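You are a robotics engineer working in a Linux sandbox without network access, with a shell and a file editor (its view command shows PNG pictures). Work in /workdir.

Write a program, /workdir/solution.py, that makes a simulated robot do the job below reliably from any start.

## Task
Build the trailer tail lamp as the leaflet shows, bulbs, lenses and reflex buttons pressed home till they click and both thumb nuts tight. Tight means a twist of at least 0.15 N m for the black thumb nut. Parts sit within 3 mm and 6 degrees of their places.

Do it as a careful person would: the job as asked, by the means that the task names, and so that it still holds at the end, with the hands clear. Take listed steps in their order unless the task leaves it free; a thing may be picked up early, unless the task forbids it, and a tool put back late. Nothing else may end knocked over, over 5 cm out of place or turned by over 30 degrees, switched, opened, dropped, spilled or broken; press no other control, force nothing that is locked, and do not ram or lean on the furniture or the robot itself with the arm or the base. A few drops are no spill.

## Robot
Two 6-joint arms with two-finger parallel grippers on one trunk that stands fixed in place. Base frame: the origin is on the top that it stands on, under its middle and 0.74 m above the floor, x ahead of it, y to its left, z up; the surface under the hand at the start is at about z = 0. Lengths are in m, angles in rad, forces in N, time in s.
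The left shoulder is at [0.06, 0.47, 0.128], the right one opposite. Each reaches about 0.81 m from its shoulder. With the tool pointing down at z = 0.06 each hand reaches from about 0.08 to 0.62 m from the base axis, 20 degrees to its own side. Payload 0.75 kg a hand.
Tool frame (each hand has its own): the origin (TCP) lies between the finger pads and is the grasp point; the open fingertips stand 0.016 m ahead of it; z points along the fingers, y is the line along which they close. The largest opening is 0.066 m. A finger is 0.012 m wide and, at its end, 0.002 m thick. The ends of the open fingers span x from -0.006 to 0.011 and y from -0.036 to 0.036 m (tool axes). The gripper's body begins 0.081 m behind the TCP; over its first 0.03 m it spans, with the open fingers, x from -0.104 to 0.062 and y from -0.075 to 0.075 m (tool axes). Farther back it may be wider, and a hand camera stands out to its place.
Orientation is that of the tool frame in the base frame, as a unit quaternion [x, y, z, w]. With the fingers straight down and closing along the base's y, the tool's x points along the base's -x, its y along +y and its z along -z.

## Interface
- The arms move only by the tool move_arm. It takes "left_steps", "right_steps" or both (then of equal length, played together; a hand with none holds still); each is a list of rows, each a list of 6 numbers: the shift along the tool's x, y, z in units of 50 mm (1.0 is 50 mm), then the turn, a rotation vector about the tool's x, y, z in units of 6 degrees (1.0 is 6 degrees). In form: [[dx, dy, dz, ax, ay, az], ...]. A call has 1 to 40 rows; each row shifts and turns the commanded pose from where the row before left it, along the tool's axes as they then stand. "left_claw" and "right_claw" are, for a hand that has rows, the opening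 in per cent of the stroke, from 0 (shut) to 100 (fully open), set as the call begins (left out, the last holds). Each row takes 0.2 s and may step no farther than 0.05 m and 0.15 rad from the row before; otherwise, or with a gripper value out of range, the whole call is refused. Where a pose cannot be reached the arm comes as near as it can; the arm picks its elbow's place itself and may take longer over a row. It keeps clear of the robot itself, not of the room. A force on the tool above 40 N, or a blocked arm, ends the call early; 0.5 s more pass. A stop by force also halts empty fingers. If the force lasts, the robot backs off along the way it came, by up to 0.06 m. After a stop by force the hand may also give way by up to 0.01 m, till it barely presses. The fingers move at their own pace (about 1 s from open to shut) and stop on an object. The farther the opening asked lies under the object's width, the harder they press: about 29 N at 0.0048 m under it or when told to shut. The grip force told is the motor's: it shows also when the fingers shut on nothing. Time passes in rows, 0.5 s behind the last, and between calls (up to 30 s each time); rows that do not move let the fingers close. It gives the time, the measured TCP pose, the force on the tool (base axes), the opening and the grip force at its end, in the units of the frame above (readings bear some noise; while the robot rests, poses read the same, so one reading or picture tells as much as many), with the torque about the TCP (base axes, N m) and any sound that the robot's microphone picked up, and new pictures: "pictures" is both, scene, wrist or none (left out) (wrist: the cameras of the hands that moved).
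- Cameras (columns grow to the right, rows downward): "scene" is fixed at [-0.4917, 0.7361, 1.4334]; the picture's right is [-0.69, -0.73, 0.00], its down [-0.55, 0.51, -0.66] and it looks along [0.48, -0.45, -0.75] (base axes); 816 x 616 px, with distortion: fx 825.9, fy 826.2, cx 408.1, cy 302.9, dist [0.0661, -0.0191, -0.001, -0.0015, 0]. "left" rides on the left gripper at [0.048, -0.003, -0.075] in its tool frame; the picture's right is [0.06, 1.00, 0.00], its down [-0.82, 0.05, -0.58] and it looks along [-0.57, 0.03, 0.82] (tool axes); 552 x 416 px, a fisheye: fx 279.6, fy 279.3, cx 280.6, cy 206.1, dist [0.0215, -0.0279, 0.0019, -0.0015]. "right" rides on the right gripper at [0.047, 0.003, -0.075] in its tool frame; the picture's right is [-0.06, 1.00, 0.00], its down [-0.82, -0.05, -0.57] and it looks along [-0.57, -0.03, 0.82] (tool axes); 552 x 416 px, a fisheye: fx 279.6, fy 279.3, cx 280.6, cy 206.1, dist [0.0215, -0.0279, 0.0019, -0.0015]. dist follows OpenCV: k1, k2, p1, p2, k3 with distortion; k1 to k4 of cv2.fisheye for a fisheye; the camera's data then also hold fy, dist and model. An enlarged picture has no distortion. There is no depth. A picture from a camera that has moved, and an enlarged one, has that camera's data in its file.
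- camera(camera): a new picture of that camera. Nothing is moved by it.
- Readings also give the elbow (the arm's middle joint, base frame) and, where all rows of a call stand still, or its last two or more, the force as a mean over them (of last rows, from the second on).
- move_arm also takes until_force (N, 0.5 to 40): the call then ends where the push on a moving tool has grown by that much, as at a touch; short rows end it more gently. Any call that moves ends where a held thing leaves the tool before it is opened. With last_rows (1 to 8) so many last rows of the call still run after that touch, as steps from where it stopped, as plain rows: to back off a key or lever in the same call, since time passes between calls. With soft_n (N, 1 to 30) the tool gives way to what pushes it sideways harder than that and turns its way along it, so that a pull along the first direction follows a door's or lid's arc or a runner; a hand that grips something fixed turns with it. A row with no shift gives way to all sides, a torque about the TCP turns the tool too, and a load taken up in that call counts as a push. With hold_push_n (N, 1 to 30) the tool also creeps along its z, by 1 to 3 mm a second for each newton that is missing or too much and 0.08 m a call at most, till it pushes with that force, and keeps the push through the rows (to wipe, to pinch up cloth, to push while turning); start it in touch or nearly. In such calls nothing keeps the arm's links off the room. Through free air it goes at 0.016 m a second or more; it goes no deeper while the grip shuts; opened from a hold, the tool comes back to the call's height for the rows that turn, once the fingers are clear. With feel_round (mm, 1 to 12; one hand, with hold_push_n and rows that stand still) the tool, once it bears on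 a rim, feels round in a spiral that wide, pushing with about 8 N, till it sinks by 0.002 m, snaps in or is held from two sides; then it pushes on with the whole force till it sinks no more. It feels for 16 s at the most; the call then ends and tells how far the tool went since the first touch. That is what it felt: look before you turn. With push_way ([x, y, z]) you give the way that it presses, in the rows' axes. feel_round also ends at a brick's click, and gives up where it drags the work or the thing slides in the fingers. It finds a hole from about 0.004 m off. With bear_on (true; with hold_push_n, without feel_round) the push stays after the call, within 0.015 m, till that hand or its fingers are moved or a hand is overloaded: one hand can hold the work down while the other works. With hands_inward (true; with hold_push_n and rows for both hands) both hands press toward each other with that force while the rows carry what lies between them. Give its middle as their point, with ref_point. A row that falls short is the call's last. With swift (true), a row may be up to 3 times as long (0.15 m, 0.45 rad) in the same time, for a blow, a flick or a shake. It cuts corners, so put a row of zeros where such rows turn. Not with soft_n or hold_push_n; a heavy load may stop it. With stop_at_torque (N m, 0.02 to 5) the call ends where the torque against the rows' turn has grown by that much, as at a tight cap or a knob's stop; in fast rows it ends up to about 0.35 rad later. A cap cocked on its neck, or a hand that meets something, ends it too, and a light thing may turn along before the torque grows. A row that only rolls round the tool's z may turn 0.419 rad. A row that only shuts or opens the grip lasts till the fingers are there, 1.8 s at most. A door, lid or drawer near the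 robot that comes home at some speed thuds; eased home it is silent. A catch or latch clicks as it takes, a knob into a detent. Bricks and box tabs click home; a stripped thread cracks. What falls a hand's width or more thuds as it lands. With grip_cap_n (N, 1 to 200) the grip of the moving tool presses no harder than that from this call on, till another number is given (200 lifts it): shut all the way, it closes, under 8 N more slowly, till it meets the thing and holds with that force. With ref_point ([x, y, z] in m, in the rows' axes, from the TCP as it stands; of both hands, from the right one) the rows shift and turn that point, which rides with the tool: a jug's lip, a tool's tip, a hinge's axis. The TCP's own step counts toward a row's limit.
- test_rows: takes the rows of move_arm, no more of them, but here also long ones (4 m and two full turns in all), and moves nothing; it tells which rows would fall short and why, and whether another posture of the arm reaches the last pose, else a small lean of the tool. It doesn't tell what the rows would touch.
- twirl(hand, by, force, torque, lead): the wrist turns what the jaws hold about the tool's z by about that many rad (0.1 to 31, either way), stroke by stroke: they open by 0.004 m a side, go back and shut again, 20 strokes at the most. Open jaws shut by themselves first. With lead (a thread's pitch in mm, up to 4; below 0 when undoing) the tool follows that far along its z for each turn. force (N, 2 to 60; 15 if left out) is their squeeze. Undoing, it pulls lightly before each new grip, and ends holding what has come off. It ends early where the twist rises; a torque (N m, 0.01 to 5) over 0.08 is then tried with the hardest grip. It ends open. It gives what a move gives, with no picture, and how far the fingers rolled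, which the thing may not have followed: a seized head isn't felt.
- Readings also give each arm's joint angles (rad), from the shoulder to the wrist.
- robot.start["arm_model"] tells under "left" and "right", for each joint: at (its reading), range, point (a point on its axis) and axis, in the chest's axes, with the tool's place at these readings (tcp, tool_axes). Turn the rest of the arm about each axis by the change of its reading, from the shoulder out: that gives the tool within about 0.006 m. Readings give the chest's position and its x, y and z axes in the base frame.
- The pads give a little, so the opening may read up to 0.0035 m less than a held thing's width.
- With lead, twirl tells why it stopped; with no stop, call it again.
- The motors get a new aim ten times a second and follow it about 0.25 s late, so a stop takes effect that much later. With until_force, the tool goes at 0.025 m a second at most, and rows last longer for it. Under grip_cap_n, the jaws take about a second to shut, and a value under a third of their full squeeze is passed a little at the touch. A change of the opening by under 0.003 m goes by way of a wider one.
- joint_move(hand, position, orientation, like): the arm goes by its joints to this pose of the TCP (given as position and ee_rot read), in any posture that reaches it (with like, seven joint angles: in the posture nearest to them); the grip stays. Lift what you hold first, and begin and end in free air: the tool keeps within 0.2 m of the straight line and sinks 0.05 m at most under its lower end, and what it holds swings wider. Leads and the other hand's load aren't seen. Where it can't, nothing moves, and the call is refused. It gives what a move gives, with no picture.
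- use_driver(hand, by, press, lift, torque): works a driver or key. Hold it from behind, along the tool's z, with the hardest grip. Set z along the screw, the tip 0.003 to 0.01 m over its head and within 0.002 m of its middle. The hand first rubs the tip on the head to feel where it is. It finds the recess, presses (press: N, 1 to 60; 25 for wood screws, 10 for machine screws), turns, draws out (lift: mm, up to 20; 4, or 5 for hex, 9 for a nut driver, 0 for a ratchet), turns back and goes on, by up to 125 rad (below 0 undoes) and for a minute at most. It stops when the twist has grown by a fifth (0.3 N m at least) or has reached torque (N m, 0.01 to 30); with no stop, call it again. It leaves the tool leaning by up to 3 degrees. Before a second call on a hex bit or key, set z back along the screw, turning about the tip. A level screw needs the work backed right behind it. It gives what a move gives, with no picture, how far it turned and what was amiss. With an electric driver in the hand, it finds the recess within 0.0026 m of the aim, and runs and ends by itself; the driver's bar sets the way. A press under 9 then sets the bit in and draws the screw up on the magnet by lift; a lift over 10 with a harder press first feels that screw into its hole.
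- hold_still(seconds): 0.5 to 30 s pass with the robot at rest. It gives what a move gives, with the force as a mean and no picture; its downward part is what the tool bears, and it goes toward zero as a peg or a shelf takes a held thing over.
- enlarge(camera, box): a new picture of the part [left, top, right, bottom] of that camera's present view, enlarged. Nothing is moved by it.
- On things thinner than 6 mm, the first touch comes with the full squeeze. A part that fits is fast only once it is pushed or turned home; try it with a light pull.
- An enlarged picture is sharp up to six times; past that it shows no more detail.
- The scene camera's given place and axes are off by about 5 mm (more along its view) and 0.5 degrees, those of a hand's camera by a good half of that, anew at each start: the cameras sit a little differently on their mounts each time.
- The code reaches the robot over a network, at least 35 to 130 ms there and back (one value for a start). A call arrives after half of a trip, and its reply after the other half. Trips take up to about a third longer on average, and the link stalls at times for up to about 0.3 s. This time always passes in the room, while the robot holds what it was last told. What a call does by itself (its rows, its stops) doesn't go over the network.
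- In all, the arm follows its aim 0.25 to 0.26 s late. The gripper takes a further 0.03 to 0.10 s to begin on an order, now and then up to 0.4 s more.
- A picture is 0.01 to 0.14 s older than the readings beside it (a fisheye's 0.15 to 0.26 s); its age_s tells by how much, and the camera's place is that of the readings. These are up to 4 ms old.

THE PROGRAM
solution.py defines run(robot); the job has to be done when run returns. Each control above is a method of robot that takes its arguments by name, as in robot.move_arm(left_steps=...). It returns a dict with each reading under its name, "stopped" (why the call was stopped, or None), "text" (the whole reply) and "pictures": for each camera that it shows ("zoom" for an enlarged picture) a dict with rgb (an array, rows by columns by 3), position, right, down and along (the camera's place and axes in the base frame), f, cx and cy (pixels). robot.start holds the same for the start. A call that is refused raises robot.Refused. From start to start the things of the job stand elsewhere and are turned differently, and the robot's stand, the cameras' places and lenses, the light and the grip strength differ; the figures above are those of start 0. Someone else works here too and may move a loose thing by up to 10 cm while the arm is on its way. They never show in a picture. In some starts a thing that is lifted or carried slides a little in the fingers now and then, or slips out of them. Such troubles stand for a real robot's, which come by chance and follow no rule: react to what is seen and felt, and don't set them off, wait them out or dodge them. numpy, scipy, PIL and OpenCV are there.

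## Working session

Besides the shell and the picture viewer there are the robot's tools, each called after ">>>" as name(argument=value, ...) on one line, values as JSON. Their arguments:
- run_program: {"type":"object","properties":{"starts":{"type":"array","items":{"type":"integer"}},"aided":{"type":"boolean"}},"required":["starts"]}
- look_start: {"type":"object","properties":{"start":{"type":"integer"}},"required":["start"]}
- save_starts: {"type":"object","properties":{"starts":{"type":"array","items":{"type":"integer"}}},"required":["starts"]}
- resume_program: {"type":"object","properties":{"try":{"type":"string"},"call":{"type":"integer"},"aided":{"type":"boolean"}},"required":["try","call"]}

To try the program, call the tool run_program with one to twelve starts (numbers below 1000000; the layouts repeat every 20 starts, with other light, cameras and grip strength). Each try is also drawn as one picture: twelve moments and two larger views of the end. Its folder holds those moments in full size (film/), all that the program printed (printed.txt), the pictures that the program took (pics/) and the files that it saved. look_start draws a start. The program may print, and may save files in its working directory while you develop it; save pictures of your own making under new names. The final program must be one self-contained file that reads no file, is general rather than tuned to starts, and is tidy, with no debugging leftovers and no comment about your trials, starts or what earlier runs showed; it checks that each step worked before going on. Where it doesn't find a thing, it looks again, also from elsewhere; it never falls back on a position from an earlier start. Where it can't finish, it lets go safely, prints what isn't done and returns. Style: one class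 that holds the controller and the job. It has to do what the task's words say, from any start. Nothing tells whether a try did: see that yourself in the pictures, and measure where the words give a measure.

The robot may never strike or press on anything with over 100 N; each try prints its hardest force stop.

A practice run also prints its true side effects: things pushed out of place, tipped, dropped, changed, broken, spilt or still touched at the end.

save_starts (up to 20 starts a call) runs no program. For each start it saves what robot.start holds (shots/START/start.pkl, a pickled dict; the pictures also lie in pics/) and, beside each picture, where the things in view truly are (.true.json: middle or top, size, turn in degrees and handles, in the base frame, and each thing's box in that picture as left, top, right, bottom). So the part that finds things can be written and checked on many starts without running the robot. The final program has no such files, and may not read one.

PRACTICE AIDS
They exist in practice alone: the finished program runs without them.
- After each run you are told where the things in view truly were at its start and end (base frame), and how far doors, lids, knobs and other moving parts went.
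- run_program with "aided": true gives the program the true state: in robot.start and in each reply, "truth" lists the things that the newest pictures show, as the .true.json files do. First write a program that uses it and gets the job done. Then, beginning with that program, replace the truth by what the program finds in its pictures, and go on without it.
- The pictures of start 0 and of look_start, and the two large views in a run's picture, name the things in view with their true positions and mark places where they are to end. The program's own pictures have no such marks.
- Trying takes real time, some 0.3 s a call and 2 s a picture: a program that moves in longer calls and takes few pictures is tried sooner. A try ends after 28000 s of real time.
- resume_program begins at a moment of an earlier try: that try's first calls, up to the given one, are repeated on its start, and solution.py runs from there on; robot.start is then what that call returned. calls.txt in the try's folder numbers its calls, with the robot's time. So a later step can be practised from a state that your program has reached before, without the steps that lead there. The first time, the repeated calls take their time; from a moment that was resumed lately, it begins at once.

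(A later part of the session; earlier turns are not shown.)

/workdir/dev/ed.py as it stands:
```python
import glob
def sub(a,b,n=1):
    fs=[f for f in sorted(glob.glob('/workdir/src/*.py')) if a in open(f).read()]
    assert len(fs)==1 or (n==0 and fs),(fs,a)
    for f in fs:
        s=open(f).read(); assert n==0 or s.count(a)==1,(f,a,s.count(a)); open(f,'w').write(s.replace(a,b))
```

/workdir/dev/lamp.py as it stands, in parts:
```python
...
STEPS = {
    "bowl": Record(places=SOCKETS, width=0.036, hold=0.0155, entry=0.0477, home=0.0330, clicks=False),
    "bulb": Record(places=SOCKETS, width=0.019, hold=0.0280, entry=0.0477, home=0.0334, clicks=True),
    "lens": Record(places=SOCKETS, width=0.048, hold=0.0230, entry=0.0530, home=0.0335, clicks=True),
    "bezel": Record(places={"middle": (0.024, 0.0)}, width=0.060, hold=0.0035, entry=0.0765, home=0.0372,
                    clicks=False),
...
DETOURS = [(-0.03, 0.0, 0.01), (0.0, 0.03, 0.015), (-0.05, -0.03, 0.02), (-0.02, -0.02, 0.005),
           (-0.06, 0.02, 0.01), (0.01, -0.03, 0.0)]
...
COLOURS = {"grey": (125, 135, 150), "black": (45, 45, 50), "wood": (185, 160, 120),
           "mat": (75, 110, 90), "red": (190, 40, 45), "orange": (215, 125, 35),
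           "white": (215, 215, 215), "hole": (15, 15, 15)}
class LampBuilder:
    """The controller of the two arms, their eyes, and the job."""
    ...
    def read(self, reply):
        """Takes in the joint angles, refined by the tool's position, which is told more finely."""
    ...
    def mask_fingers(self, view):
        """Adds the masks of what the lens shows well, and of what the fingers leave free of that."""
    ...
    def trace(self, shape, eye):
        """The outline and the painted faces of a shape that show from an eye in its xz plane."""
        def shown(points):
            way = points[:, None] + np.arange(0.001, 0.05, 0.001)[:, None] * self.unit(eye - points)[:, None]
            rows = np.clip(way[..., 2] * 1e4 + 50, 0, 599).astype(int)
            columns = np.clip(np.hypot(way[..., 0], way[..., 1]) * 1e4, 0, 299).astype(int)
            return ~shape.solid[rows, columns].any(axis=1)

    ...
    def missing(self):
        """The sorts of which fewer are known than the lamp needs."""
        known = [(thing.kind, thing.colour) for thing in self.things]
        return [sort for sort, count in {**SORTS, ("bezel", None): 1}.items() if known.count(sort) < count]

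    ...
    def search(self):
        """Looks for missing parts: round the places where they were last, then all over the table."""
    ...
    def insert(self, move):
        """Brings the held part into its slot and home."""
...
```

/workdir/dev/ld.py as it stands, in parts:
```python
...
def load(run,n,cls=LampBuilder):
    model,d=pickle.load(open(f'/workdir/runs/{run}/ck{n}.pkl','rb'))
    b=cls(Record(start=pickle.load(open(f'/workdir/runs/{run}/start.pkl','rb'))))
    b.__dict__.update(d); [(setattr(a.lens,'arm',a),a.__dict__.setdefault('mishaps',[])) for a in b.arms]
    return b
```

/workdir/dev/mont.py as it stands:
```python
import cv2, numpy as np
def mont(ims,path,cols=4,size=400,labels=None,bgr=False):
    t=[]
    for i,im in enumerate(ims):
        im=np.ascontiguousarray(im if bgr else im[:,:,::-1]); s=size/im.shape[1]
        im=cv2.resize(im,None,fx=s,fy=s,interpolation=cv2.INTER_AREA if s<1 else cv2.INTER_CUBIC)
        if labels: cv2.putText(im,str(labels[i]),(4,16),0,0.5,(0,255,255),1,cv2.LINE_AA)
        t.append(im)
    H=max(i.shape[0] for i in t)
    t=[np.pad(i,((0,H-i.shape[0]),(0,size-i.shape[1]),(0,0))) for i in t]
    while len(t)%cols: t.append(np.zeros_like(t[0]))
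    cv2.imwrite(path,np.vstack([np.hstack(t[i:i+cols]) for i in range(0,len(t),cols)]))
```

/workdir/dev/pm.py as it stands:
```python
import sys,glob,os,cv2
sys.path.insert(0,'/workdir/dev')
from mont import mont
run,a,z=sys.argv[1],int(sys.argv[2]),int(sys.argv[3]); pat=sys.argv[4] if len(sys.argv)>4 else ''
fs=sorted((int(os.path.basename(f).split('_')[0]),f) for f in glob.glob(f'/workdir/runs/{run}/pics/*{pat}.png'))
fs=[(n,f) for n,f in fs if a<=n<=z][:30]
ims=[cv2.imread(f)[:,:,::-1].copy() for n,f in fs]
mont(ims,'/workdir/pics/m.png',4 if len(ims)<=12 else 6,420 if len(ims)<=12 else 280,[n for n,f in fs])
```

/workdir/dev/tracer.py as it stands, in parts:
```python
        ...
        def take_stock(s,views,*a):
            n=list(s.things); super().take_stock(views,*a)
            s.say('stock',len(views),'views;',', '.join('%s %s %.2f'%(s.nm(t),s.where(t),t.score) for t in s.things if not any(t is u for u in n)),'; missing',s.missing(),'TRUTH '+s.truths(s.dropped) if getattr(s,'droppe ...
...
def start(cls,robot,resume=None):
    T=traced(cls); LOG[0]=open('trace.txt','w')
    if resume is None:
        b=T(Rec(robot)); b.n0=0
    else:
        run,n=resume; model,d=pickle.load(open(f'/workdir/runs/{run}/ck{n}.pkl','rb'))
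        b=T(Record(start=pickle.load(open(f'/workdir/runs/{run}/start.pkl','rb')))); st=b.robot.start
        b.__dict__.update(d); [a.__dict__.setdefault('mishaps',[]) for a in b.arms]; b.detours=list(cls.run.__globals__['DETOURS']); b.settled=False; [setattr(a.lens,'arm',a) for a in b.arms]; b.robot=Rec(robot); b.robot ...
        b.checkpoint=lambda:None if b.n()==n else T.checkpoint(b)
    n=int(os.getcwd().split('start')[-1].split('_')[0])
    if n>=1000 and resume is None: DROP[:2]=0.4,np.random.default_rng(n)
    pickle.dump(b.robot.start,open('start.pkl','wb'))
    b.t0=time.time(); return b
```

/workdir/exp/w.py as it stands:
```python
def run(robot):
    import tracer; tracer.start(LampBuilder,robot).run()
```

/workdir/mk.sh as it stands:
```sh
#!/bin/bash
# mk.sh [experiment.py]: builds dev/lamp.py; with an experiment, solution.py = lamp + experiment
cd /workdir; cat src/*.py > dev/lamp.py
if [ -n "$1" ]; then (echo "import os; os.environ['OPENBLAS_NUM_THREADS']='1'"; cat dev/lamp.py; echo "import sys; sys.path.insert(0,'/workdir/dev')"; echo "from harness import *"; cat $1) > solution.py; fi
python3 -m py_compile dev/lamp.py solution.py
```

```bash
cd /workdir; PYTHONPATH=dev python3 - <<'E'
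from ed import sub
sub('''    def develop(self, view):
        """Adds the picture with its colours evened by those of the board or the mat."""
        pixels = view.rgb[::2, ::2][view.free[::2, ::2] > 0.5].astype(np.float32) + 1.0
        red, green, blue = pixels.T
''','''    @staticmethod
    def colour_cast(view, pixels):
        """The tinge of a view's camera: the one that makes board or mat of most that it has shown."""
        if view.dist is not None:
            for ground in ("wood", "mat"):
                red, green, blue = np.log(pixels / COLOURS[ground]).T
                view.arm.casts += np.histogram2d(red - green, blue - green, 61, [(-0.305, 0.305)] * 2)[0]
        blue, red = cv2.minMaxLoc(cv2.GaussianBlur(view.arm.casts, (0, 0), 2.0))[3]
        return np.exp([red / 100 - 0.3, 0.0, blue / 100 - 0.3])

    def develop(self, view):
        """Adds the picture with its colours evened by those of the board or the mat."""
        pixels = view.rgb[::2, ::2][view.free[::2, ::2] > 0.5].astype(np.float32) + 1.0
        red, green, blue = (pixels / self.colour_cast(view, pixels)).T
''')
sub('''"mat": (75, 110, 90)''','''"mat": (84, 110, 96)''')
sub('''sightings=[], mishaps=[], held=None, grip=None, way_back=None, gain=1.0, parked=False, synced=False)''',
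'''sightings=[], mishaps=[], held=None, grip=None, way_back=None, parked=False, synced=False,
            gain=1.0, casts=0.0)''')
E
cp solution.py /tmp/sol_keep.py; ./mk.sh; cd dev; cat > c3.py <<'E'
import sys,glob,json,cv2,numpy as np,os,pickle
sys.path.insert(0,'/workdir/dev')
import lamp,v1
from types import SimpleNamespace as Record
np.set_printoptions(linewidth=200,suppress=True,precision=2)
R=np.load('/tmp/casts.npy')
st=pickle.load(open('/workdir/shots/0/start.pkl','rb'))
dirs={int(d.split('/')[-1]):d for d in glob.glob('/workdir/shots/*')}; dirs.update({int(d.split('start')[-1]):d for d in glob.glob('/workdir/runs/040_*')})
def view(b,arm,f,op=0.066):
    p=json.load(open(f[:-3]+'json')); rgb=cv2.imread(f)[:,:,::-1]
    v=Record(arm=arm,rgb=rgb,focus=np.array([p['f'],p.get('fy',p['f'])]),middle=np.array([p['cx'],p['cy']]),opening=op,dist=np.array(p['dist']) if p.get('model')=='fisheye' else None)
    b.mask_fingers(v); b.develop(v); return v
if __name__=='__main__':
  E=[]
  for r in R:
    s,c=int(r[0]),int(r[1]); g=[]
    for m in(lamp,v1):
        b=m.LampBuilder(Record(start=st)); arm=b.arms[c]; v=view(b,arm,f'{dirs[s]}/pics/000_{arm.name}.png'); g.append(arm.gain*np.ones(3))
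        if m is lamp: cast=b.colour_cast(Record(dist=None,arm=arm),None)
    w=r[2:5]/(185,160,120); E.append((s,c,*np.log(cast/(w/w[1]))[::2],*np.log(g[0]/g[1])))
  E=np.array(E); print(np.percentile(E[:,2:],[0,1,50,99,100],axis=0)); print(E[np.argsort(-np.abs(E[:,4:]).max(1))[:6]])
E
python3 c3.py
```

```text
[[-0.17 -0.02 -0.93 -0.62 -0.73]
 [-0.14 -0.02 -0.84 -0.48 -0.5 ]
 [-0.    0.01  0.    0.    0.  ]
 [ 0.31  0.29  0.01  0.01  0.01]
 [ 0.31  0.3   0.15  0.01  0.01]]
[[233.     1.     0.28   0.13  -0.93  -0.62  -0.73]
 [263.     1.     0.28   0.13  -0.85  -0.5   -0.5 ]
 [284.     1.     0.31   0.14  -0.85  -0.49  -0.53]
 [ 83.     1.     0.3    0.12  -0.84  -0.48  -0.49]
 [273.     1.     0.28   0.12  -0.83  -0.48  -0.52]
 [217.     0.     0.31   0.09  -0.83  -0.46  -0.4 ]]
```

```bash
cd /workdir; PYTHONPATH=dev python3 - <<'E'
from ed import sub
sub('''        """The tinge of a view's camera: the one that makes board or mat of most that it has shown."""
        if view.dist is not None:
            for ground in ("wood", "mat"):
                red, green, blue = np.log(pixels / COLOURS[ground]).T
                view.arm.casts += np.histogram2d(red - green, blue - green, 61, [(-0.305, 0.305)] * 2)[0]
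        blue, red = cv2.minMaxLoc(cv2.GaussianBlur(view.arm.casts, (0, 0), 2.0))[3]
''','''        """The tinge of a view's camera: the one under which it has shown the most of both board and mat."""
        votes = view.arm.cast_votes
        for ground in votes if view.dist is not None else ():
            red, green, blue = np.log(pixels / COLOURS[ground]).T
            counts = np.histogram2d(red - green, blue - green, 61, [(-0.305, 0.305)] * 2)[0]
            votes[ground] += cv2.GaussianBlur(counts, (0, 0), 2.0)
        blue, red = cv2.minMaxLoc(votes["wood"] * votes["mat"])[3]
''')
sub('''gain=1.0, casts=0.0)''','''gain=1.0, cast_votes={"wood": 1.0, "mat": 1.0})''')
E
./mk.sh; cd dev; python3 c3.py; cat > c4.py <<'E'
from c3 import *
for run in sorted(glob.glob('/workdir/runs/040_*')):
    fs=sorted((int(os.path.basename(f).split('_')[0]),f) for f in glob.glob(run+'/pics/*t.png'))[2:60]
    bs=[m.LampBuilder(Record(start=st)) for m in(lamp,v1)]; D=[[],[]]; C=[[],[]]
    for n,f in fs:
        c=int('right' in f)
        for b in bs: view(b,b.arms[c],f)
        D[c].append(np.log(bs[0].arms[c].gain/bs[1].arms[c].gain*np.ones(3))); C[c].append(np.log(bs[0].colour_cast(Record(dist=None,arm=bs[0].arms[c]),None)[::2]))
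    print(run[-7:],[(np.abs(D[c]).max(0),np.min(C[c],0),np.max(C[c],0)) for c in(0,1)])
E
python3 c4.py | sed 's/array//g'
```

```text
[[-0.05 -0.02 -0.07 -0.08 -0.2 ]
 [-0.03 -0.02 -0.03 -0.04 -0.06]
 [-0.    0.    0.    0.    0.  ]
 [ 0.01  0.02  0.01  0.01  0.01]
 [ 0.01  0.02  0.15  0.01  0.01]]
[[ 90.     1.    -0.     0.01   0.15  -0.05  -0.2 ]
 [252.     0.    -0.01   0.    -0.07  -0.08  -0.11]
 [ 14.     0.     0.01  -0.02  -0.05  -0.06  -0.08]
 [239.     1.    -0.02   0.01  -0.03  -0.03  -0.04]
 [  1.     1.    -0.03   0.    -0.02  -0.03  -0.04]
 [240.     1.    -0.01   0.01  -0.03  -0.03  -0.04]]
start80 [(([0.01, 0.01, 0.01]), ([-0.05,  0.03]), ([-0.04,  0.04])), (([0.01, 0.01, 0.01]), ([-0.04, -0.01]), ([-0.02,  0.  ]))]
start81 [(([0.01, 0.02, 0.01]), ([-0.05,  0.04]), ([-0.04,  0.06])), (([0.01, 0.01, 0.01]), ([-0.02,  0.01]), ([-0.01,  0.02]))]
start82 [(([0.01, 0.01, 0.01]), ([-0.02,  0.01]), ([0.  , 0.02])), (([0.01, 0.01, 0.01]), ([-0.05,  0.  ]), ([-0.03,  0.02]))]
start83 [(([0.01, 0.02, 0.01]), ([-0.04,  0.02]), ([-0.03,  0.03])), (([0.  , 0.  , 0.01]), ([-0.01, -0.01]), ([0., 0.]))]
start84 [(([0.02, 0.02, 0.02]), ([-0.07,  0.04]), ([-0.06,  0.05])), (([0., 0., 0.]), ([0., 0.]), ([0.01, 0.01]))]
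start85 [(([0.01, 0.01, 0.01]), ([-0.06,  0.04]), ([-0.05,  0.05])), (([0.01, 0.01, 0.02]), ([-0.04, -0.02]), ([-0.03, -0.01]))]
start86 [(([0.02, 0.01, 0.01]), ([-0.04,  0.  ]), ([-0.04,  0.02])), (([0.01, 0.01, 0.01]), ([-0.03,  0.03]), ([-0.01,  0.05]))]
start87 [(([0.01, 0.01, 0.01]), ([-0.06,  0.04]), ([-0.05,  0.05])), (([0.01, 0.01, 0.01]), ([-0.04, -0.01]), ([-0.03,  0.  ]))]
start88 [(([0.06, 0.06, 0.06]), ([-0.07,  0.03]), ([-0.06,  0.05])), (([0.17, 0.2 , 0.24]), ([-0.12,  0.05]), ([-0.1 ,  0.07]))]
start89 [(([0.08, 0.09, 0.09]), ([-0.01,  0.02]), ([0.  , 0.04])), (([0.01, 0.01, 0.01]), ([ 0.  , -0.04]), ([ 0.01, -0.03]))]
start90 [(([0.01, 0.01, 0.01]), ([-0.01,  0.02]), ([0.  , 0.03])), (([0.25, 0.16, 0.32]), ([-0.21,  0.14]), ([-0.19,  0.15]))]
start91 [(([0.01, 0.01, 0.01]), ([-0.08,  0.03]), ([-0.07,  0.04])), (([0.01, 0.01, 0.01]), ([-0.01, -0.03]), ([ 0.  , -0.02]))]
```

```bash
cd /workdir; PYTHONPATH=dev python3 - <<'E'
from ed import sub
sub('''        self.detours = list(DETOURS)
''','''        self.detours = {kind: list(DETOURS) for kind in STEPS}
''')
sub('''        self.take_stock(views)
        self.search()
''','''        self.take_stock(views)
        for kind in STEPS:
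            self.search(kind)
''')
sub('''    def search(self):
        """Looks for missing parts: round the places where they were last, then all over the table."""
''','''    def search(self, kind):
        """Looks for missing parts round the places where they were last; for those of a kind, everywhere."""
''')
sub('''            if self.missing() and self.detours:
                shift = self.detours.pop(0)
''','''            if kind in dict(self.missing()) and self.detours[kind]:
                shift = self.detours[kind].pop(0)
''')
sub('''        if self.whereabouts or kind in dict(self.missing()):
            self.search()
''','''        self.search(kind)
''')
E
sed -i "s/b.detours=list(cls.run.__globals__\['DETOURS'\]); //" dev/tracer.py
./mk.sh exp/w.py; grep -l "slipped" runs/*/trace.txt | tr '\n' ' '; echo; grep -h "TROUBLE" runs/0[2-3]*_start?/trace.txt runs/0[2-3]*_start??/trace.txt | sed 's/^[0-9]* *//' | sort | uniq -c
```

```text
runs/036_start62/trace.txt runs/037_start1000/trace.txt runs/037_start1004/trace.txt runs/037_start1005/trace.txt runs/037_start1007/trace.txt runs/037_start1009/trace.txt runs/037_start1011/trace.txt runs/037_start1014/trace.txt runs/037_start1017/trace.txt runs/037_start1018/trace.txt runs/037_start1019/trace.txt 
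      1 TROUBLE AttributeError("'types.SimpleNamespace' object has no attribute 'colour'")
     33 TROUBLE RuntimeError('no bezel can be taken')
      1 TROUBLE RuntimeError('the bezel has slipped out of the fingers')
      2 TROUBLE RuntimeError('the bowl is no longer where it was')
      5 TROUBLE RuntimeError('the bulb is no longer where it was')
      1 TROUBLE RuntimeError('the button does not go in')
     13 TROUBLE RuntimeError('the fingers have lost the nut')
     13 TROUBLE RuntimeError('the fingers have missed the bulb')
      2 TROUBLE RuntimeError('the lens is no longer where it was')
      1 TROUBLE RuntimeError('the nut does not go in')
     14 TROUBLE RuntimeError('the nut is no longer where it was')
      1 TROUBLE RuntimeError('the right hand does not get where it should')
```

>>> run_program(starts=[90,263,225,284,226,207,295,208])

```text
start 90: the program ran to its end; ended at 1412 s after 939 calls; force stops 0; side effects: none; picture: runs/046_start90/film.png
truly, at the start (base frame, m): silver reflector bowl middle [0.261, 0.261, 0.019], turned -16.0 degrees; silver reflector bowl middle [0.549, 0.284, 0.016], turned -178.0 degrees; silver reflector bowl middle [0.249, 0.113, 0.019], turned -31.0 degrees; lamp bezel middle [0.275, -0.085, 0.023], turned -90.0 degrees; orange bulb middle [0.35, 0.177, 0.028], turned 68.0 degrees; amber lens middle [0.375, -0.437, 0.031], turned 167.0 degrees; red bulb middle [0.394, 0.08, 0.028], turned 11.0 degrees; red lens middle [0.489, -0.501, 0.027], turned 32.0 degrees; white bulb middle [0.317, 0.293, 0.028], turned -9.0 degrees; frosted white lens middle [0.416, -0.276, 0.031], turned -122.0 degrees; black thumb nut middle [0.552, -0.347, 0.009], turned 116.0 degrees; red reflex button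 middle [0.529, 0.118, 0.019], turned -157.0 degrees; black thumb nut middle [0.512, -0.14, 0.017], turned -140.0 degrees; red reflex button middle [0.423, 0.297, 0.019], turned -166.0 degrees; tail lamp housing middle [0.4, -0.085, 0.032], turned -90.0 degrees; tail lamp job board middle [0.375, -0.085, 0.011], turned -90.0 degrees
truly, at the end (base frame, m): lamp bezel middle [0.424, -0.084, 0.039], turned -90.0 degrees; amber lens middle [0.423, -0.013, 0.055], turned -147.0 degrees; red lens middle [0.424, -0.085, 0.055], turned 152.0 degrees; frosted white lens middle [0.425, -0.157, 0.055], turned -113.0 degrees; black thumb nut middle [0.423, 0.036, 0.049], turned 133.0 degrees; red reflex button middle [0.361, -0.201, 0.028], turned 163.0 degrees; black thumb nut middle [0.425, -0.206, 0.049], turned -162.0 degrees; red reflex button middle [0.359, 0.031, 0.028], turned 175.0 degrees; green grease pot middle [0.365, 0.855, 0.028], turned -90.0 degrees; spares board middle [0.26, 0.895, 0.005], turned -90.0 degrees
Trouble: the lens is no longer where it was.
Trouble: the fingers do not get round the nut.
The lamp is built.

start 263: the program ran to its end; ended at 1227 s after 804 calls; force stops 0; side effects: none; picture: runs/046_start263/film.png
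truly, at the start (base frame, m): silver reflector bowl middle [0.181, 0.281, 0.019], turned 92.0 degrees; silver reflector bowl middle [0.38, 0.272, 0.019], turned -17.0 degrees; silver reflector bowl middle [0.271, 0.396, 0.019], turned -145.0 degrees; lamp bezel middle [0.225, 0.015, 0.023], turned -90.0 degrees; orange bulb middle [0.447, 0.192, 0.028], turned 1.0 degrees; amber lens middle [0.242, -0.186, 0.031], turned -128.0 degrees; red bulb middle [0.489, 0.426, 0.019], turned -77.0 degrees; red lens middle [0.367, -0.357, 0.031], turned 99.0 degrees; white bulb middle [0.396, 0.199, 0.028], turned 95.0 degrees; frosted white lens middle [0.441, -0.182, 0.031], turned -77.0 degrees; black thumb nut middle [0.477, -0.117, 0.017], turned -95.0 degrees; red reflex button middle [0.485, 0.33, 0.019], turned -22.0 degrees; black thumb nut middle [0.311, -0.162, 0.017], turned -95.0 degrees; red reflex button middle [0.15, 0.193, 0.01], turned 15.0 degrees; tail lamp housing middle [0.35, 0.015, 0.032], turned -90.0 degrees; tail lamp job board middle [0.325, 0.015, 0.011], turned -90.0 degrees
truly, at the end (base frame, m): lamp bezel middle [0.375, 0.014, 0.039], turned -90.0 degrees; amber lens middle [0.375, 0.087, 0.055], turned -111.0 degrees; red lens middle [0.375, 0.015, 0.055], turned 141.0 degrees; frosted white lens middle [0.376, -0.057, 0.055], turned -66.0 degrees; black thumb nut middle [0.374, 0.136, 0.049], turned -158.0 degrees; red reflex button middle [0.311, 0.13, 0.028], turned -43.0 degrees; black thumb nut middle [0.376, -0.106, 0.049], turned -153.0 degrees; red reflex button middle [0.312, -0.102, 0.028], turned -166.0 degrees
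The lamp is built.

start 225: the program ran to its end; ended at 1221 s after 788 calls; force stops 0; side effects: none; picture: runs/046_start225/film.png
truly, at the start (base frame, m): silver reflector bowl middle [0.346, 0.296, 0.019], turned -8.0 degrees; silver reflector bowl middle [0.151, 0.272, 0.019], turned -150.0 degrees; silver reflector bowl middle [0.43, 0.196, 0.019], turned -5.0 degrees; lamp bezel middle [0.175, 0.015, 0.023], turned -90.0 degrees; orange bulb middle [0.277, 0.253, 0.028], turned -73.0 degrees; amber lens middle [0.19, -0.215, 0.031], turned -177.0 degrees; red bulb middle [0.145, 0.212, 0.028], turned -95.0 degrees; red lens middle [0.264, -0.23, 0.031], turned 76.0 degrees; white bulb middle [0.365, 0.41, 0.028], turned -23.0 degrees; frosted white lens middle [0.234, -0.319, 0.031], turned -175.0 degrees; black thumb nut middle [0.098, -0.078, 0.009], turned 38.0 degrees; red reflex button middle [0.255, 0.371, 0.019], turned -26.0 degrees; black thumb nut middle [0.427, -0.102, 0.017], turned -179.0 degrees; red reflex button middle [0.423, 0.424, 0.01], turned -79.0 degrees; tail lamp housing middle [0.3, 0.015, 0.032], turned -90.0 degrees; tail lamp job board middle [0.275, 0.015, 0.011], turned -90.0 degrees
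truly, at the end (base frame, m): lamp bezel middle [0.324, 0.015, 0.039], turned -90.0 degrees; amber lens middle [0.324, 0.086, 0.055], turned -114.0 degrees; red lens middle [0.324, 0.014, 0.055], turned 97.0 degrees; frosted white lens middle [0.324, -0.058, 0.055], turned -158.0 degrees; red reflex button middle [0.26, 0.13, 0.028], turned -33.0 degrees; black thumb nut middle [0.324, -0.107, 0.049], turned 127.0 degrees; red reflex button middle [0.26, -0.102, 0.028], turned -147.0 degrees
The lamp is built.

start 284: the program ran to its end; ended at 1422 s after 891 calls; force stops 0; side effects: none; picture: runs/046_start284/film.png
truly, at the start (base frame, m): silver reflector bowl middle [0.489, 0.332, 0.019], turned -136.0 degrees; silver reflector bowl middle [0.206, 0.274, 0.019], turned -47.0 degrees; silver reflector bowl middle [0.459, 0.035, 0.019], turned 88.0 degrees; lamp bezel middle [0.225, -0.035, 0.023], turned -90.0 degrees; orange bulb middle [0.171, 0.12, 0.028], turned 72.0 degrees; amber lens middle [0.35, -0.378, 0.031], turned -86.0 degrees; red bulb middle [0.456, 0.137, 0.028], turned -153.0 degrees; red lens middle [0.618, -0.353, 0.022], turned 62.0 degrees; white bulb middle [0.433, 0.298, 0.028], turned -141.0 degrees; frosted white lens middle [0.39, -0.286, 0.031], turned -4.0 degrees; black thumb nut middle [0.217, -0.21, 0.017], turned 54.0 degrees; red reflex button middle [0.272, 0.335, 0.019], turned -78.0 degrees; black thumb nut middle [0.477, -0.149, 0.017], turned -118.0 degrees; red reflex button middle [0.365, 0.258, 0.019], turned -158.0 degrees; tail lamp housing middle [0.35, -0.035, 0.032], turned -90.0 degrees; tail lamp job board middle [0.325, -0.035, 0.011], turned -90.0 degrees
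truly, at the end (base frame, m): lamp bezel middle [0.374, -0.035, 0.039], turned -90.0 degrees; amber lens middle [0.375, 0.037, 0.055], turned -66.0 degrees; red lens middle [0.375, -0.035, 0.055], turned 96.0 degrees; frosted white lens middle [0.375, -0.107, 0.055], turned 15.0 degrees; black thumb nut middle [0.375, -0.156, 0.049], turned 1.0 degrees; red reflex button middle [0.311, 0.081, 0.028], turned -78.0 degrees; black thumb nut middle [0.375, 0.086, 0.049], turned 93.0 degrees; red reflex button middle [0.311, -0.151, 0.028], turned 46.0 degrees; green grease pot middle [0.315, 0.905, 0.028], turned -90.0 degrees
The lamp is built.

start 226: the program ran to its end; ended at 1278 s after 812 calls; force stops 0; side effects: none; picture: runs/046_start226/film.png
truly, at the start (base frame, m): silver reflector bowl middle [0.141, 0.226, 0.019], turned -24.0 degrees; silver reflector bowl middle [0.437, 0.382, 0.019], turned -112.0 degrees; silver reflector bowl middle [0.295, 0.428, 0.015], turned 7.0 degrees; lamp bezel middle [0.175, 0.015, 0.023], turned -90.0 degrees; orange bulb middle [0.388, 0.404, 0.028], turned -176.0 degrees; amber lens middle [0.237, -0.301, 0.031], turned 80.0 degrees; red bulb middle [0.336, 0.258, 0.028], turned -60.0 degrees; red lens middle [0.329, -0.353, 0.031], turned -43.0 degrees; white bulb middle [0.233, 0.298, 0.028], turned -101.0 degrees; frosted white lens middle [0.416, -0.129, 0.031], turned 158.0 degrees; black thumb nut middle [0.202, -0.167, 0.017], turned -46.0 degrees; red reflex button middle [0.431, 0.314, 0.019], turned -23.0 degrees; black thumb nut middle [0.522, -0.243, 0.008], turned 42.0 degrees; red reflex button middle [0.202, 0.357, 0.019], turned -101.0 degrees; tail lamp housing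 middle [0.3, 0.015, 0.032], turned -90.0 degrees; tail lamp job board middle [0.275, 0.015, 0.011], turned -90.0 degrees
truly, at the end (base frame, m): lamp bezel middle [0.324, 0.015, 0.039], turned -90.0 degrees; amber lens middle [0.324, 0.087, 0.055], turned -2.0 degrees; red lens middle [0.324, 0.015, 0.055], turned -2.0 degrees; frosted white lens middle [0.324, -0.057, 0.055], turned 178.0 degrees; black thumb nut middle [0.325, -0.106, 0.049], turned -110.0 degrees; red reflex button middle [0.26, 0.131, 0.028], turned -44.0 degrees; black thumb nut middle [0.324, 0.136, 0.049], turned 86.0 degrees; red reflex button middle [0.261, -0.101, 0.028], turned 91.0 degrees
The lamp is built.

start 207: the program ran to its end; ended at 1399 s after 896 calls; force stops 0; side effects: none; picture: runs/046_start207/film.png
truly, at the start (base frame, m): silver reflector bowl middle [0.336, 0.254, 0.019], turned 14.0 degrees; silver reflector bowl middle [0.266, 0.125, 0.019], turned -16.0 degrees; silver reflector bowl middle [0.55, 0.188, 0.016], turned 9.0 degrees; lamp bezel middle [0.275, -0.085, 0.023], turned -90.0 degrees; orange bulb middle [0.462, 0.25, 0.028], turned -165.0 degrees; amber lens middle [0.483, -0.458, 0.031], turned 177.0 degrees; red bulb middle [0.413, 0.307, 0.028], turned 108.0 degrees; red lens middle [0.356, -0.435, 0.031], turned 179.0 degrees; white bulb middle [0.411, 0.086, 0.028], turned -167.0 degrees; frosted white lens middle [0.262, -0.275, 0.031], turned 5.0 degrees; black thumb nut middle [0.507, -0.337, 0.017], turned -50.0 degrees; red reflex button middle [0.252, 0.199, 0.019], turned 87.0 degrees; black thumb nut middle [0.202, -0.12, 0.012], turned -16.0 degrees; red reflex button middle [0.569, 0.265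, 0.01], turned 165.0 degrees; tail lamp housing middle [0.4, -0.085, 0.032], turned -90.0 degrees; tail lamp job board middle [0.375, -0.085, 0.011], turned -90.0 degrees
truly, at the end (base frame, m): lamp bezel middle [0.425, -0.084, 0.039], turned -89.0 degrees; amber lens middle [0.424, -0.012, 0.055], turned -136.0 degrees; red lens middle [0.425, -0.084, 0.055], turned -134.0 degrees; frosted white lens middle [0.426, -0.156, 0.055], turned 4.0 degrees; black thumb nut middle [0.427, -0.205, 0.049], turned -61.0 degrees; red reflex button middle [0.363, -0.201, 0.028], turned 59.0 degrees; black thumb nut middle [0.423, 0.037, 0.049], turned 171.0 degrees; red reflex button middle [0.36, 0.031, 0.028], turned 152.0 degrees
The lamp is built.

start 295: the program ran to its end; ended at 1350 s after 874 calls; force stops 0; side effects: none; picture: runs/046_start295/film.png
truly, at the start (base frame, m): silver reflector bowl middle [0.487, 0.309, 0.019], turned 24.0 degrees; silver reflector bowl middle [0.475, 0.094, 0.019], turned -57.0 degrees; silver reflector bowl middle [0.222, 0.221, 0.019], turned -94.0 degrees; lamp bezel middle [0.225, -0.035, 0.023], turned -90.0 degrees; orange bulb middle [0.389, 0.241, 0.028], turned 49.0 degrees; amber lens middle [0.358, -0.294, 0.031], turned -35.0 degrees; red bulb middle [0.182, 0.282, 0.028], turned -131.0 degrees; red lens middle [0.472, -0.503, 0.022], turned -44.0 degrees; white bulb middle [0.413, 0.378, 0.019], turned -149.0 degrees; frosted white lens middle [0.24, -0.298, 0.031], turned -93.0 degrees; black thumb nut middle [0.341, -0.379, 0.017], turned 149.0 degrees; red reflex button middle [0.328, 0.356, 0.019], turned 35.0 degrees; black thumb nut middle [0.485, -0.357, 0.017], turned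 -132.0 degrees; red reflex button middle [0.142, 0.073, 0.01], turned 142.0 degrees; tail lamp housing middle [0.35, -0.035, 0.032], turned -90.0 degrees; tail lamp job board middle [0.325, -0.035, 0.011], turned -90.0 degrees
truly, at the end (base frame, m): lamp bezel middle [0.374, -0.036, 0.039], turned -90.0 degrees; amber lens middle [0.374, 0.037, 0.055], turned -8.0 degrees; red lens middle [0.374, -0.035, 0.055], turned 13.0 degrees; frosted white lens middle [0.375, -0.107, 0.055], turned -83.0 degrees; black thumb nut middle [0.375, -0.156, 0.049], turned 140.0 degrees; red reflex button middle [0.309, 0.081, 0.028], turned 17.0 degrees; black thumb nut middle [0.373, 0.086, 0.049], turned -159.0 degrees; red reflex button middle [0.311, -0.151, 0.028], turned 171.0 degrees
The lamp is built.

start 208: the program ran to its end; ended at 1470 s after 981 calls; force stops 0; side effects: none; picture: runs/046_start208/film.png
truly, at the start (base frame, m): silver reflector bowl middle [0.276, 0.339, 0.019], turned 56.0 degrees; silver reflector bowl middle [0.463, 0.129, 0.019], turned 14.0 degrees; silver reflector bowl middle [0.393, 0.156, 0.019], turned -112.0 degrees; lamp bezel middle [0.225, -0.035, 0.023], turned -90.0 degrees; orange bulb middle [0.375, 0.364, 0.028], turned 118.0 degrees; amber lens middle [0.203, -0.233, 0.031], turned 174.0 degrees; red bulb middle [0.328, 0.435, 0.019], turned -174.0 degrees; red lens middle [0.432, -0.359, 0.031], turned -151.0 degrees; white bulb middle [0.257, 0.193, 0.028], turned -175.0 degrees; frosted white lens middle [0.285, -0.477, 0.022], turned 154.0 degrees; black thumb nut middle [0.503, -0.303, 0.008], turned -150.0 degrees; red reflex button middle [0.311, 0.158, 0.019], turned 92.0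 degrees; black thumb nut middle [0.444, -0.127, 0.017], turned -93.0 degrees; red reflex button middle [0.376, 0.289, 0.019], turned -81.0 degrees; tail lamp housing middle [0.35, -0.035, 0.032], turned -90.0 degrees; tail lamp job board middle [0.325, -0.035, 0.011], turned -90.0 degrees
truly, at the end (base frame, m): lamp bezel middle [0.375, -0.034, 0.039], turned -90.0 degrees; amber lens middle [0.374, 0.038, 0.055], turned 110.0 degrees; red lens middle [0.375, -0.034, 0.055], turned -122.0 degrees; frosted white lens middle [0.375, -0.106, 0.055], turned -149.0 degrees; black thumb nut middle [0.374, 0.087, 0.049], turned -180.0 degrees; red reflex button middle [0.31, 0.081, 0.028], turned 82.0 degrees; black thumb nut middle [0.376, -0.155, 0.049], turned -116.0 degrees; red reflex button middle [0.312, -0.151, 0.028], turned -148.0 degrees
Trouble: the bowl is no longer where it was.
Trouble: the bulb has not gone home.
The lamp is built.
```

View /workdir/runs/046_start225/film.png

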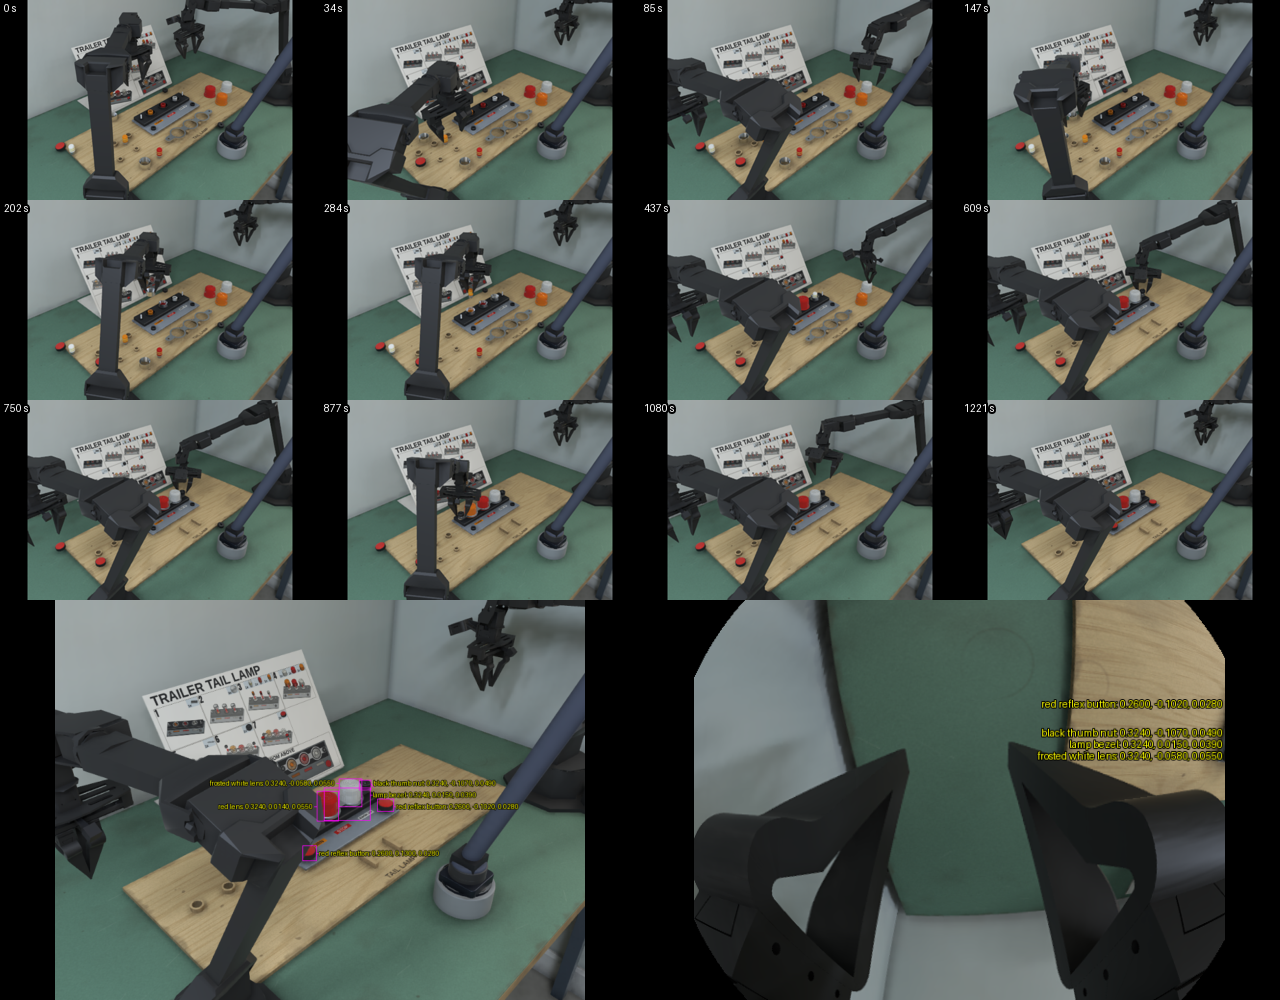

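```bash
cd /workdir/runs; grep -n -B16 -A22 "not gone home" 046_start208/trace.txt | cut -c1-330; echo ------; grep -n -B6 -A8 "get round" 046_start90/trace.txt | cut -c1-260
```

```text
50-254   grip [0.9 0.0 7.7] moved [-0.1 0.1 -0.2] [0.3 -0.5 -0.0] 0.68 0.68 0.69 0.67
51-261   lower 41:(-0.8 0.3 40.7 F3) 28:(0.4 0.1 27.6 F3) 19:(0.1 0.2 18.8 F4) 10:(0.2 0.6 10.4 F3) 4:(0.1 0.0 4.1 F3) -2:(0.2 0.2 2.2 F17)
52-266   seat bowl/None True 0.69 [0.1 0.7 1.4] t2 | 0.68 [0.1 0.7 1.5] t1 | 0.30 [-1.1 -0.7 10.1] t4
53-266 == advance ('bulb', 'orange') t=362 real 538
54-274   inspect left [26.0 400.5 26.2] -> bulb/orange [25.5 399.2 27.8] t0 0.87 
55-274   plan bulb/orange orange left 0.3 lean 0 roll -4 str 0.364 -> SEAT lean 0 roll 3 str 0.560
56-277   lower 47:(0.4 -0.1 48.0 F3) 37:(0.7 -0.8 38.5 F3)
57-279   last look [0.1 0.3 -0.2] 0.85
58-282   lower 22:(-0.0 0.6 22.6 F2) 9:(-0.2 -0.0 10.5 F4) 0:(1.0 -0.2 0.1 F4)
59-284   picked, opening 0.0175
60-287   lamp [-0.3 -0.1 -0.3] yaw 0.02 0.81 from [7.7 -2.1] calls 3
61-288   grip [2.8 0.0 10.6] moved [0.3 0.6 0.9] [0.4 0.1 -0.0] 0.87 0.87 0.60 0.49
62-295   HEARD snap
63-295   lower 40:(0.6 -0.7 39.9 F2) 27:(0.6 -1.3 29.4 F2) 18:(-0.7 -0.8 19.3 F3) 9:(0.9 0.3 8.5 F2) 3:(0.4 0.4 2.3 F3) -2:(0.6 0.0 0.3 F10)
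64-296   HEARD pop
65-300   seat bulb/orange False 0.77 [-0.8 2.0 3.1] t4 | 0.82 [2.2 -1.1 5.8] t6 | 0.71 [1.5 -0.4 7.4] t4
66:300   TROUBLE RuntimeError('the bulb has not gone home')
67-300 == advance ('bulb', 'orange') t=404 real 600
68-308   inspect left [23.6 72.0 51.6] -> bulb/orange [24.2 73.1 54.7] t1 0.82 
69-308   plan bulb/orange orange left 0.5 lean 4 roll -25 str 0.545 -> SEAT lean 5 roll -28 str 0.543
70-311   lower 47:(0.1 0.4 47.3 F5) 37:(0.3 0.9 36.8 F4)
71-313   last look [-0.3 0.6 0.3] 0.70
72-316   lower 22:(-0.6 0.6 21.4 F-3) 9:(-0.2 -0.4 8.1 F4) 0:(-0.2 -0.5 -0.7 F3)
73-318   picked, opening 0.0175
74-321   lamp [-0.4 0.4 -0.2] yaw 0.12 0.85 from [1.4 -7.1] calls 3
75-322   grip [2.4 0.0 9.4] moved [-0.5 1.1 1.3] [0.1 -3.5 -0.0] 0.95 0.90 0.95 0.47
76-329   HEARD snap
77-329   lower 40:(-0.0 -0.3 42.8 F3) 27:(0.0 1.0 26.7 F3) 18:(-0.5 0.4 18.1 F4) 9:(0.7 0.2 9.9 F4) 3:(0.3 0.6 6.3 F2) -2:(0.4 0.5 1.1 F15)
78-334   seat bulb/orange True 0.72 [-0.1 2.3 1.7] t4 | 0.71 [1.2 -2.3 4.0] t7 | 0.65 [0.8 -1.0 8.1] t5
79-334 == advance ('bulb', 'red') t=441 real 656
80-342   inspect left [-18.0 480.0 17.3] -> bulb/red [-20.8 470.2 18.4] t0 0.88 
81-342   plan bulb/red red left 4.3 lean 15 roll -74 str 0.282 -> SEAT lean 15 roll -3 str 0.561
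82-345   lower 47:(-0.3 1.2 48.7 F3) 37:(-0.3 -0.1 38.3 F3)
83-347   last look [0.2 0.0 0.2] 0.86
84-350   lower 22:(-0.1 0.4 24.3 F4) 9:(0.2 1.2 11.5 F4) 0:(0.1 0.9 1.8 F4)
85-352   picked, opening 0.0175
86-355   lamp [-0.5 0.9 -0.2] yaw 0.20 0.85 from [1.6 -5.0] calls 3
87-356   grip [1.8 0.0 12.1] moved [0.4 0.8 0.5] [0.1 0.2 -0.0] 0.91 0.91 0.90 0.91
88-363   HEARD snap
------
201-670   grip [1.5 0.0 10.0] moved [0.4 0.2 0.1] [0.1 0.4 -0.0] 0.93 0.94 0.85 0.59
202-676   lower 34:(0.0 -1.2 29.3 F3) 21:(0.6 -1.6 17.3 F3) 12:(-0.7 -0.5 7.6 F0) 3:(-0.2 -0.0 1.6 F9) -2:(-0.2 0.0 1.5 F9)
203-681   seat nut/black True 0.88 [-0.2 1.2 1.8] t1 | 0.87 [-0.2 1.0 2.0] t1 | 0.31 [0.1 1.8 12.6] t1
204-681 == advance ('nut', 'left') t=964 real 1570
205-686   lamp [-0.4 -0.3 -0.2] yaw -0.20 0.90 from [-8.8 10.9] calls 5
206-690   lower 35:(-0.2 0.0 34.7 F2) 20:(-0.4 0.3 18.0 F2) 8:(1.0 -1.2 13.5 F4)
207:693   TROUBLE RuntimeError('the fingers do not get round the nut')
208-693 == advance ('nut', 'left') t=982 real 1589
209-698   lamp [-0.0 -0.3 -0.0] yaw -0.04 0.91 from [-13.3 8.1] calls 5
210-703   lower 35:(1.0 -0.3 34.1 F2) 20:(-0.3 0.3 18.7 F0) 8:(-0.1 0.8 6.0 F2) 0:(-0.7 1.1 -6.9 F2)
211-708   stroke (1.2, 8, 200)  T 0.07 [0.0 0.1 5.0] 5 
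212-713   stroke (1.2, 8, 200)  T 0.05 [-0.0 -1.3 4.6] 5 
213-716   stroke (1.2, 8, 200)  T 0.04 [-0.2 -0.7 -3.0] 3 
214-719   stroke (1.2, 8, 200)  T 0.04 [0.7 0.4 -2.5] 3 
215-722   stroke (1.2, 8, 200)  T 0.03 [-0.7 -0.1 0.4] 3 
```

```bash
cd /workdir/runs; for r in 046_*; do echo "== $r"; python3 - $r <<'E'
import re,sys,numpy as np
L=open(sys.argv[1]+'/trace.txt').read().split('\n')
ins=[(float(re.findall(r'(\d\.\d\d) ',l+' ')[-1]),l) for l in L if ' inspect ' in l]
print(' inspect min ok',sorted((s,l.split('->')[1].split()[0]) for s,l in ins if 'REJ' not in l)[:3],'rej',[(s,l.split('->')[1].split()[0]) for s,l in ins if 'REJ' in l])
print(' lamp',sorted(float(l.split('from')[0].split()[-1]) for l in L if ' lamp ' in l)[:3],' last',sorted(float(l.split()[-1]) for l in L if 'last look' in l)[:3],' grip',sorted(max(map(float,l.split()[-4:])) for l in L if ' grip ' in l)[:3])
print(' seat',[l[:90] for l in L if ' seat ' in l and 'False' in l], 'stocks',[l.split('missing')[1] for l in L if ' stock ' in l])
print(' heard',[l.split('HEARD')[1].strip() for l in L if 'HEARD' in l], 'short',sum('SHORT' in l for l in L))
T=[l.split(' T ')[1].split()[0] for l in L if 'stroke (0.75' in l]; print(' T',' '.join(T))
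E
done; cd ../dev; ls ../runs/046_start225/pics | grep png | sort -n | tail -22 | tr '\n' ' '; python3 pm.py 046_start225 790 2000
```

```text
== 046_start207
 inspect min ok [(0.71, 'nut/black'), (0.82, 'bowl/None'), (0.84, 'bowl/None')] rej []
 lamp [0.83, 0.84, 0.85]  last [0.73, 0.8, 0.81]  grip [0.56, 0.57, 0.71]
 seat [] stocks [' [] ']
 heard ['snap', 'snap', 'snap', 'snap', 'snap', 'snap', 'pop', 'snap', 'snap', 'snap'] short 0
 T 0.25 0.36 0.34 0.36 0.37 0.38 0.30 0.33
== 046_start208
 inspect min ok [(0.79, 'bowl/None'), (0.79, 'bowl/None'), (0.79, 'bowl/None')] rej []
 lamp [0.71, 0.76, 0.77]  last [0.69, 0.7, 0.71]  grip [0.64, 0.68, 0.69]
 seat ['300   seat bulb/orange False 0.77 [-0.8 2.0 3.1] t4 | 0.82 [2.2 -1.1 5.8] t6 | 0.71 [1.5 -'] stocks [' [] ', ' [] ']
 heard ['snap', 'pop', 'snap', 'snap', 'snap', 'snap', 'snap', 'snap', 'pop', 'snap', 'snap', 'snap'] short 0
 T 0.26 0.37 0.37 0.30 0.32 0.34 0.29 0.36
== 046_start225
 inspect min ok [(0.82, 'nut/black'), (0.83, 'lens/orange'), (0.83, 'lens/white')] rej []
 lamp [0.78, 0.79, 0.79]  last [0.69, 0.72, 0.74]  grip [0.69, 0.74, 0.74]
 seat [] stocks [' [] ']
 heard ['snap', 'snap', 'snap', 'snap', 'snap', 'snap', 'pop', 'snap', 'snap', 'snap', 'pop', 'snap'] short 0
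 T 0.30 0.29 0.37 0.33 0.21 0.25 0.27 0.32
== 046_start226
 inspect min ok [(0.79, 'nut/black'), (0.83, 'bowl/None'), (0.84, 'bowl/None')] rej []
 lamp [0.78, 0.82, 0.84]  last [0.69, 0.75, 0.77]  grip [0.66, 0.76, 0.77]
 seat [] stocks [' [] ']
 heard ['snap', 'snap', 'pop', 'snap', 'snap', 'snap', 'snap', 'snap', 'pop', 'snap', 'snap', 'snap'] short 0
 T 0.32 0.42 0.37 0.36 0.29 0.26 0.37 0.34
== 046_start263
 inspect min ok [(0.78, 'lens/white'), (0.81, 'bowl/None'), (0.83, 'bowl/None')] rej []
 lamp [0.76, 0.79, 0.82]  last [0.65, 0.7, 0.74]  grip [0.66, 0.66, 0.72]
 seat [] stocks [' [] ']
 heard ['snap', 'snap', 'snap', 'snap', 'snap', 'snap', 'pop', 'snap', 'snap', 'snap'] short 0
 T 0.43 0.34 0.38 0.36 0.36 0.38 0.33 0.34
== 046_start284
 inspect min ok [(0.83, 'bowl/None'), (0.84, 'lens/white'), (0.85, 'bowl/None')] rej []
 lamp [0.79, 0.82, 0.84]  last [0.72, 0.76, 0.83]  grip [0.71, 0.72, 0.73]
 seat [] stocks [' [] ']
 heard ['snap', 'snap', 'snap', 'snap', 'snap', 'snap', 'pop', 'snap', 'snap', 'snap'] short 0
 T 0.26 0.38 0.40 0.38 0.42 0.37 0.36 0.34
== 046_start295
 inspect min ok [(0.81, 'bowl/None'), (0.83, 'lens/orange'), (0.84, 'bowl/None')] rej []
 lamp [0.82, 0.82, 0.82]  last [0.74, 0.74, 0.82]  grip [0.72, 0.72, 0.74]
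 seat [] stocks [' [] ']
 heard ['snap', 'snap', 'pop', 'snap', 'snap', 'snap', 'snap', 'snap', 'pop', 'snap', 'snap', 'snap'] short 0
 T 0.27 0.30 0.28 0.29 0.30 0.27 0.31 0.28
== 046_start90
 inspect min ok [(0.8, 'bowl/None'), (0.8, 'nut/black'), (0.82, 'bowl/None')] rej []
 lamp [0.73, 0.83, 0.84]  last [0.7, 0.77, 0.85]  grip [0.72, 0.72, 0.73]
 seat [] stocks [' [] ', ' [] ']
 heard ['snap', 'snap', 'snap', 'snap', 'snap', 'snap', 'pop', 'snap', 'snap', 'pop', 'snap', 'snap'] short 0
 T 0.22 0.20 0.21 0.16 0.22 0.25 0.25 0.26
606_zoom.png 609_zoom.png 616_zoom.png 624_left.png 625_zoom.png 637_zoom.png 642_left.png 729_left.png 751_right.png 772_zoom.png 775_zoom.png 781_zoom.png 789_left.png 790_zoom.png 800_zoom.png 805_zoom.png 808_zoom.png 813_zoom.png 822_left.png 823_zoom.png 834_zoom.png 839_left.png 
```

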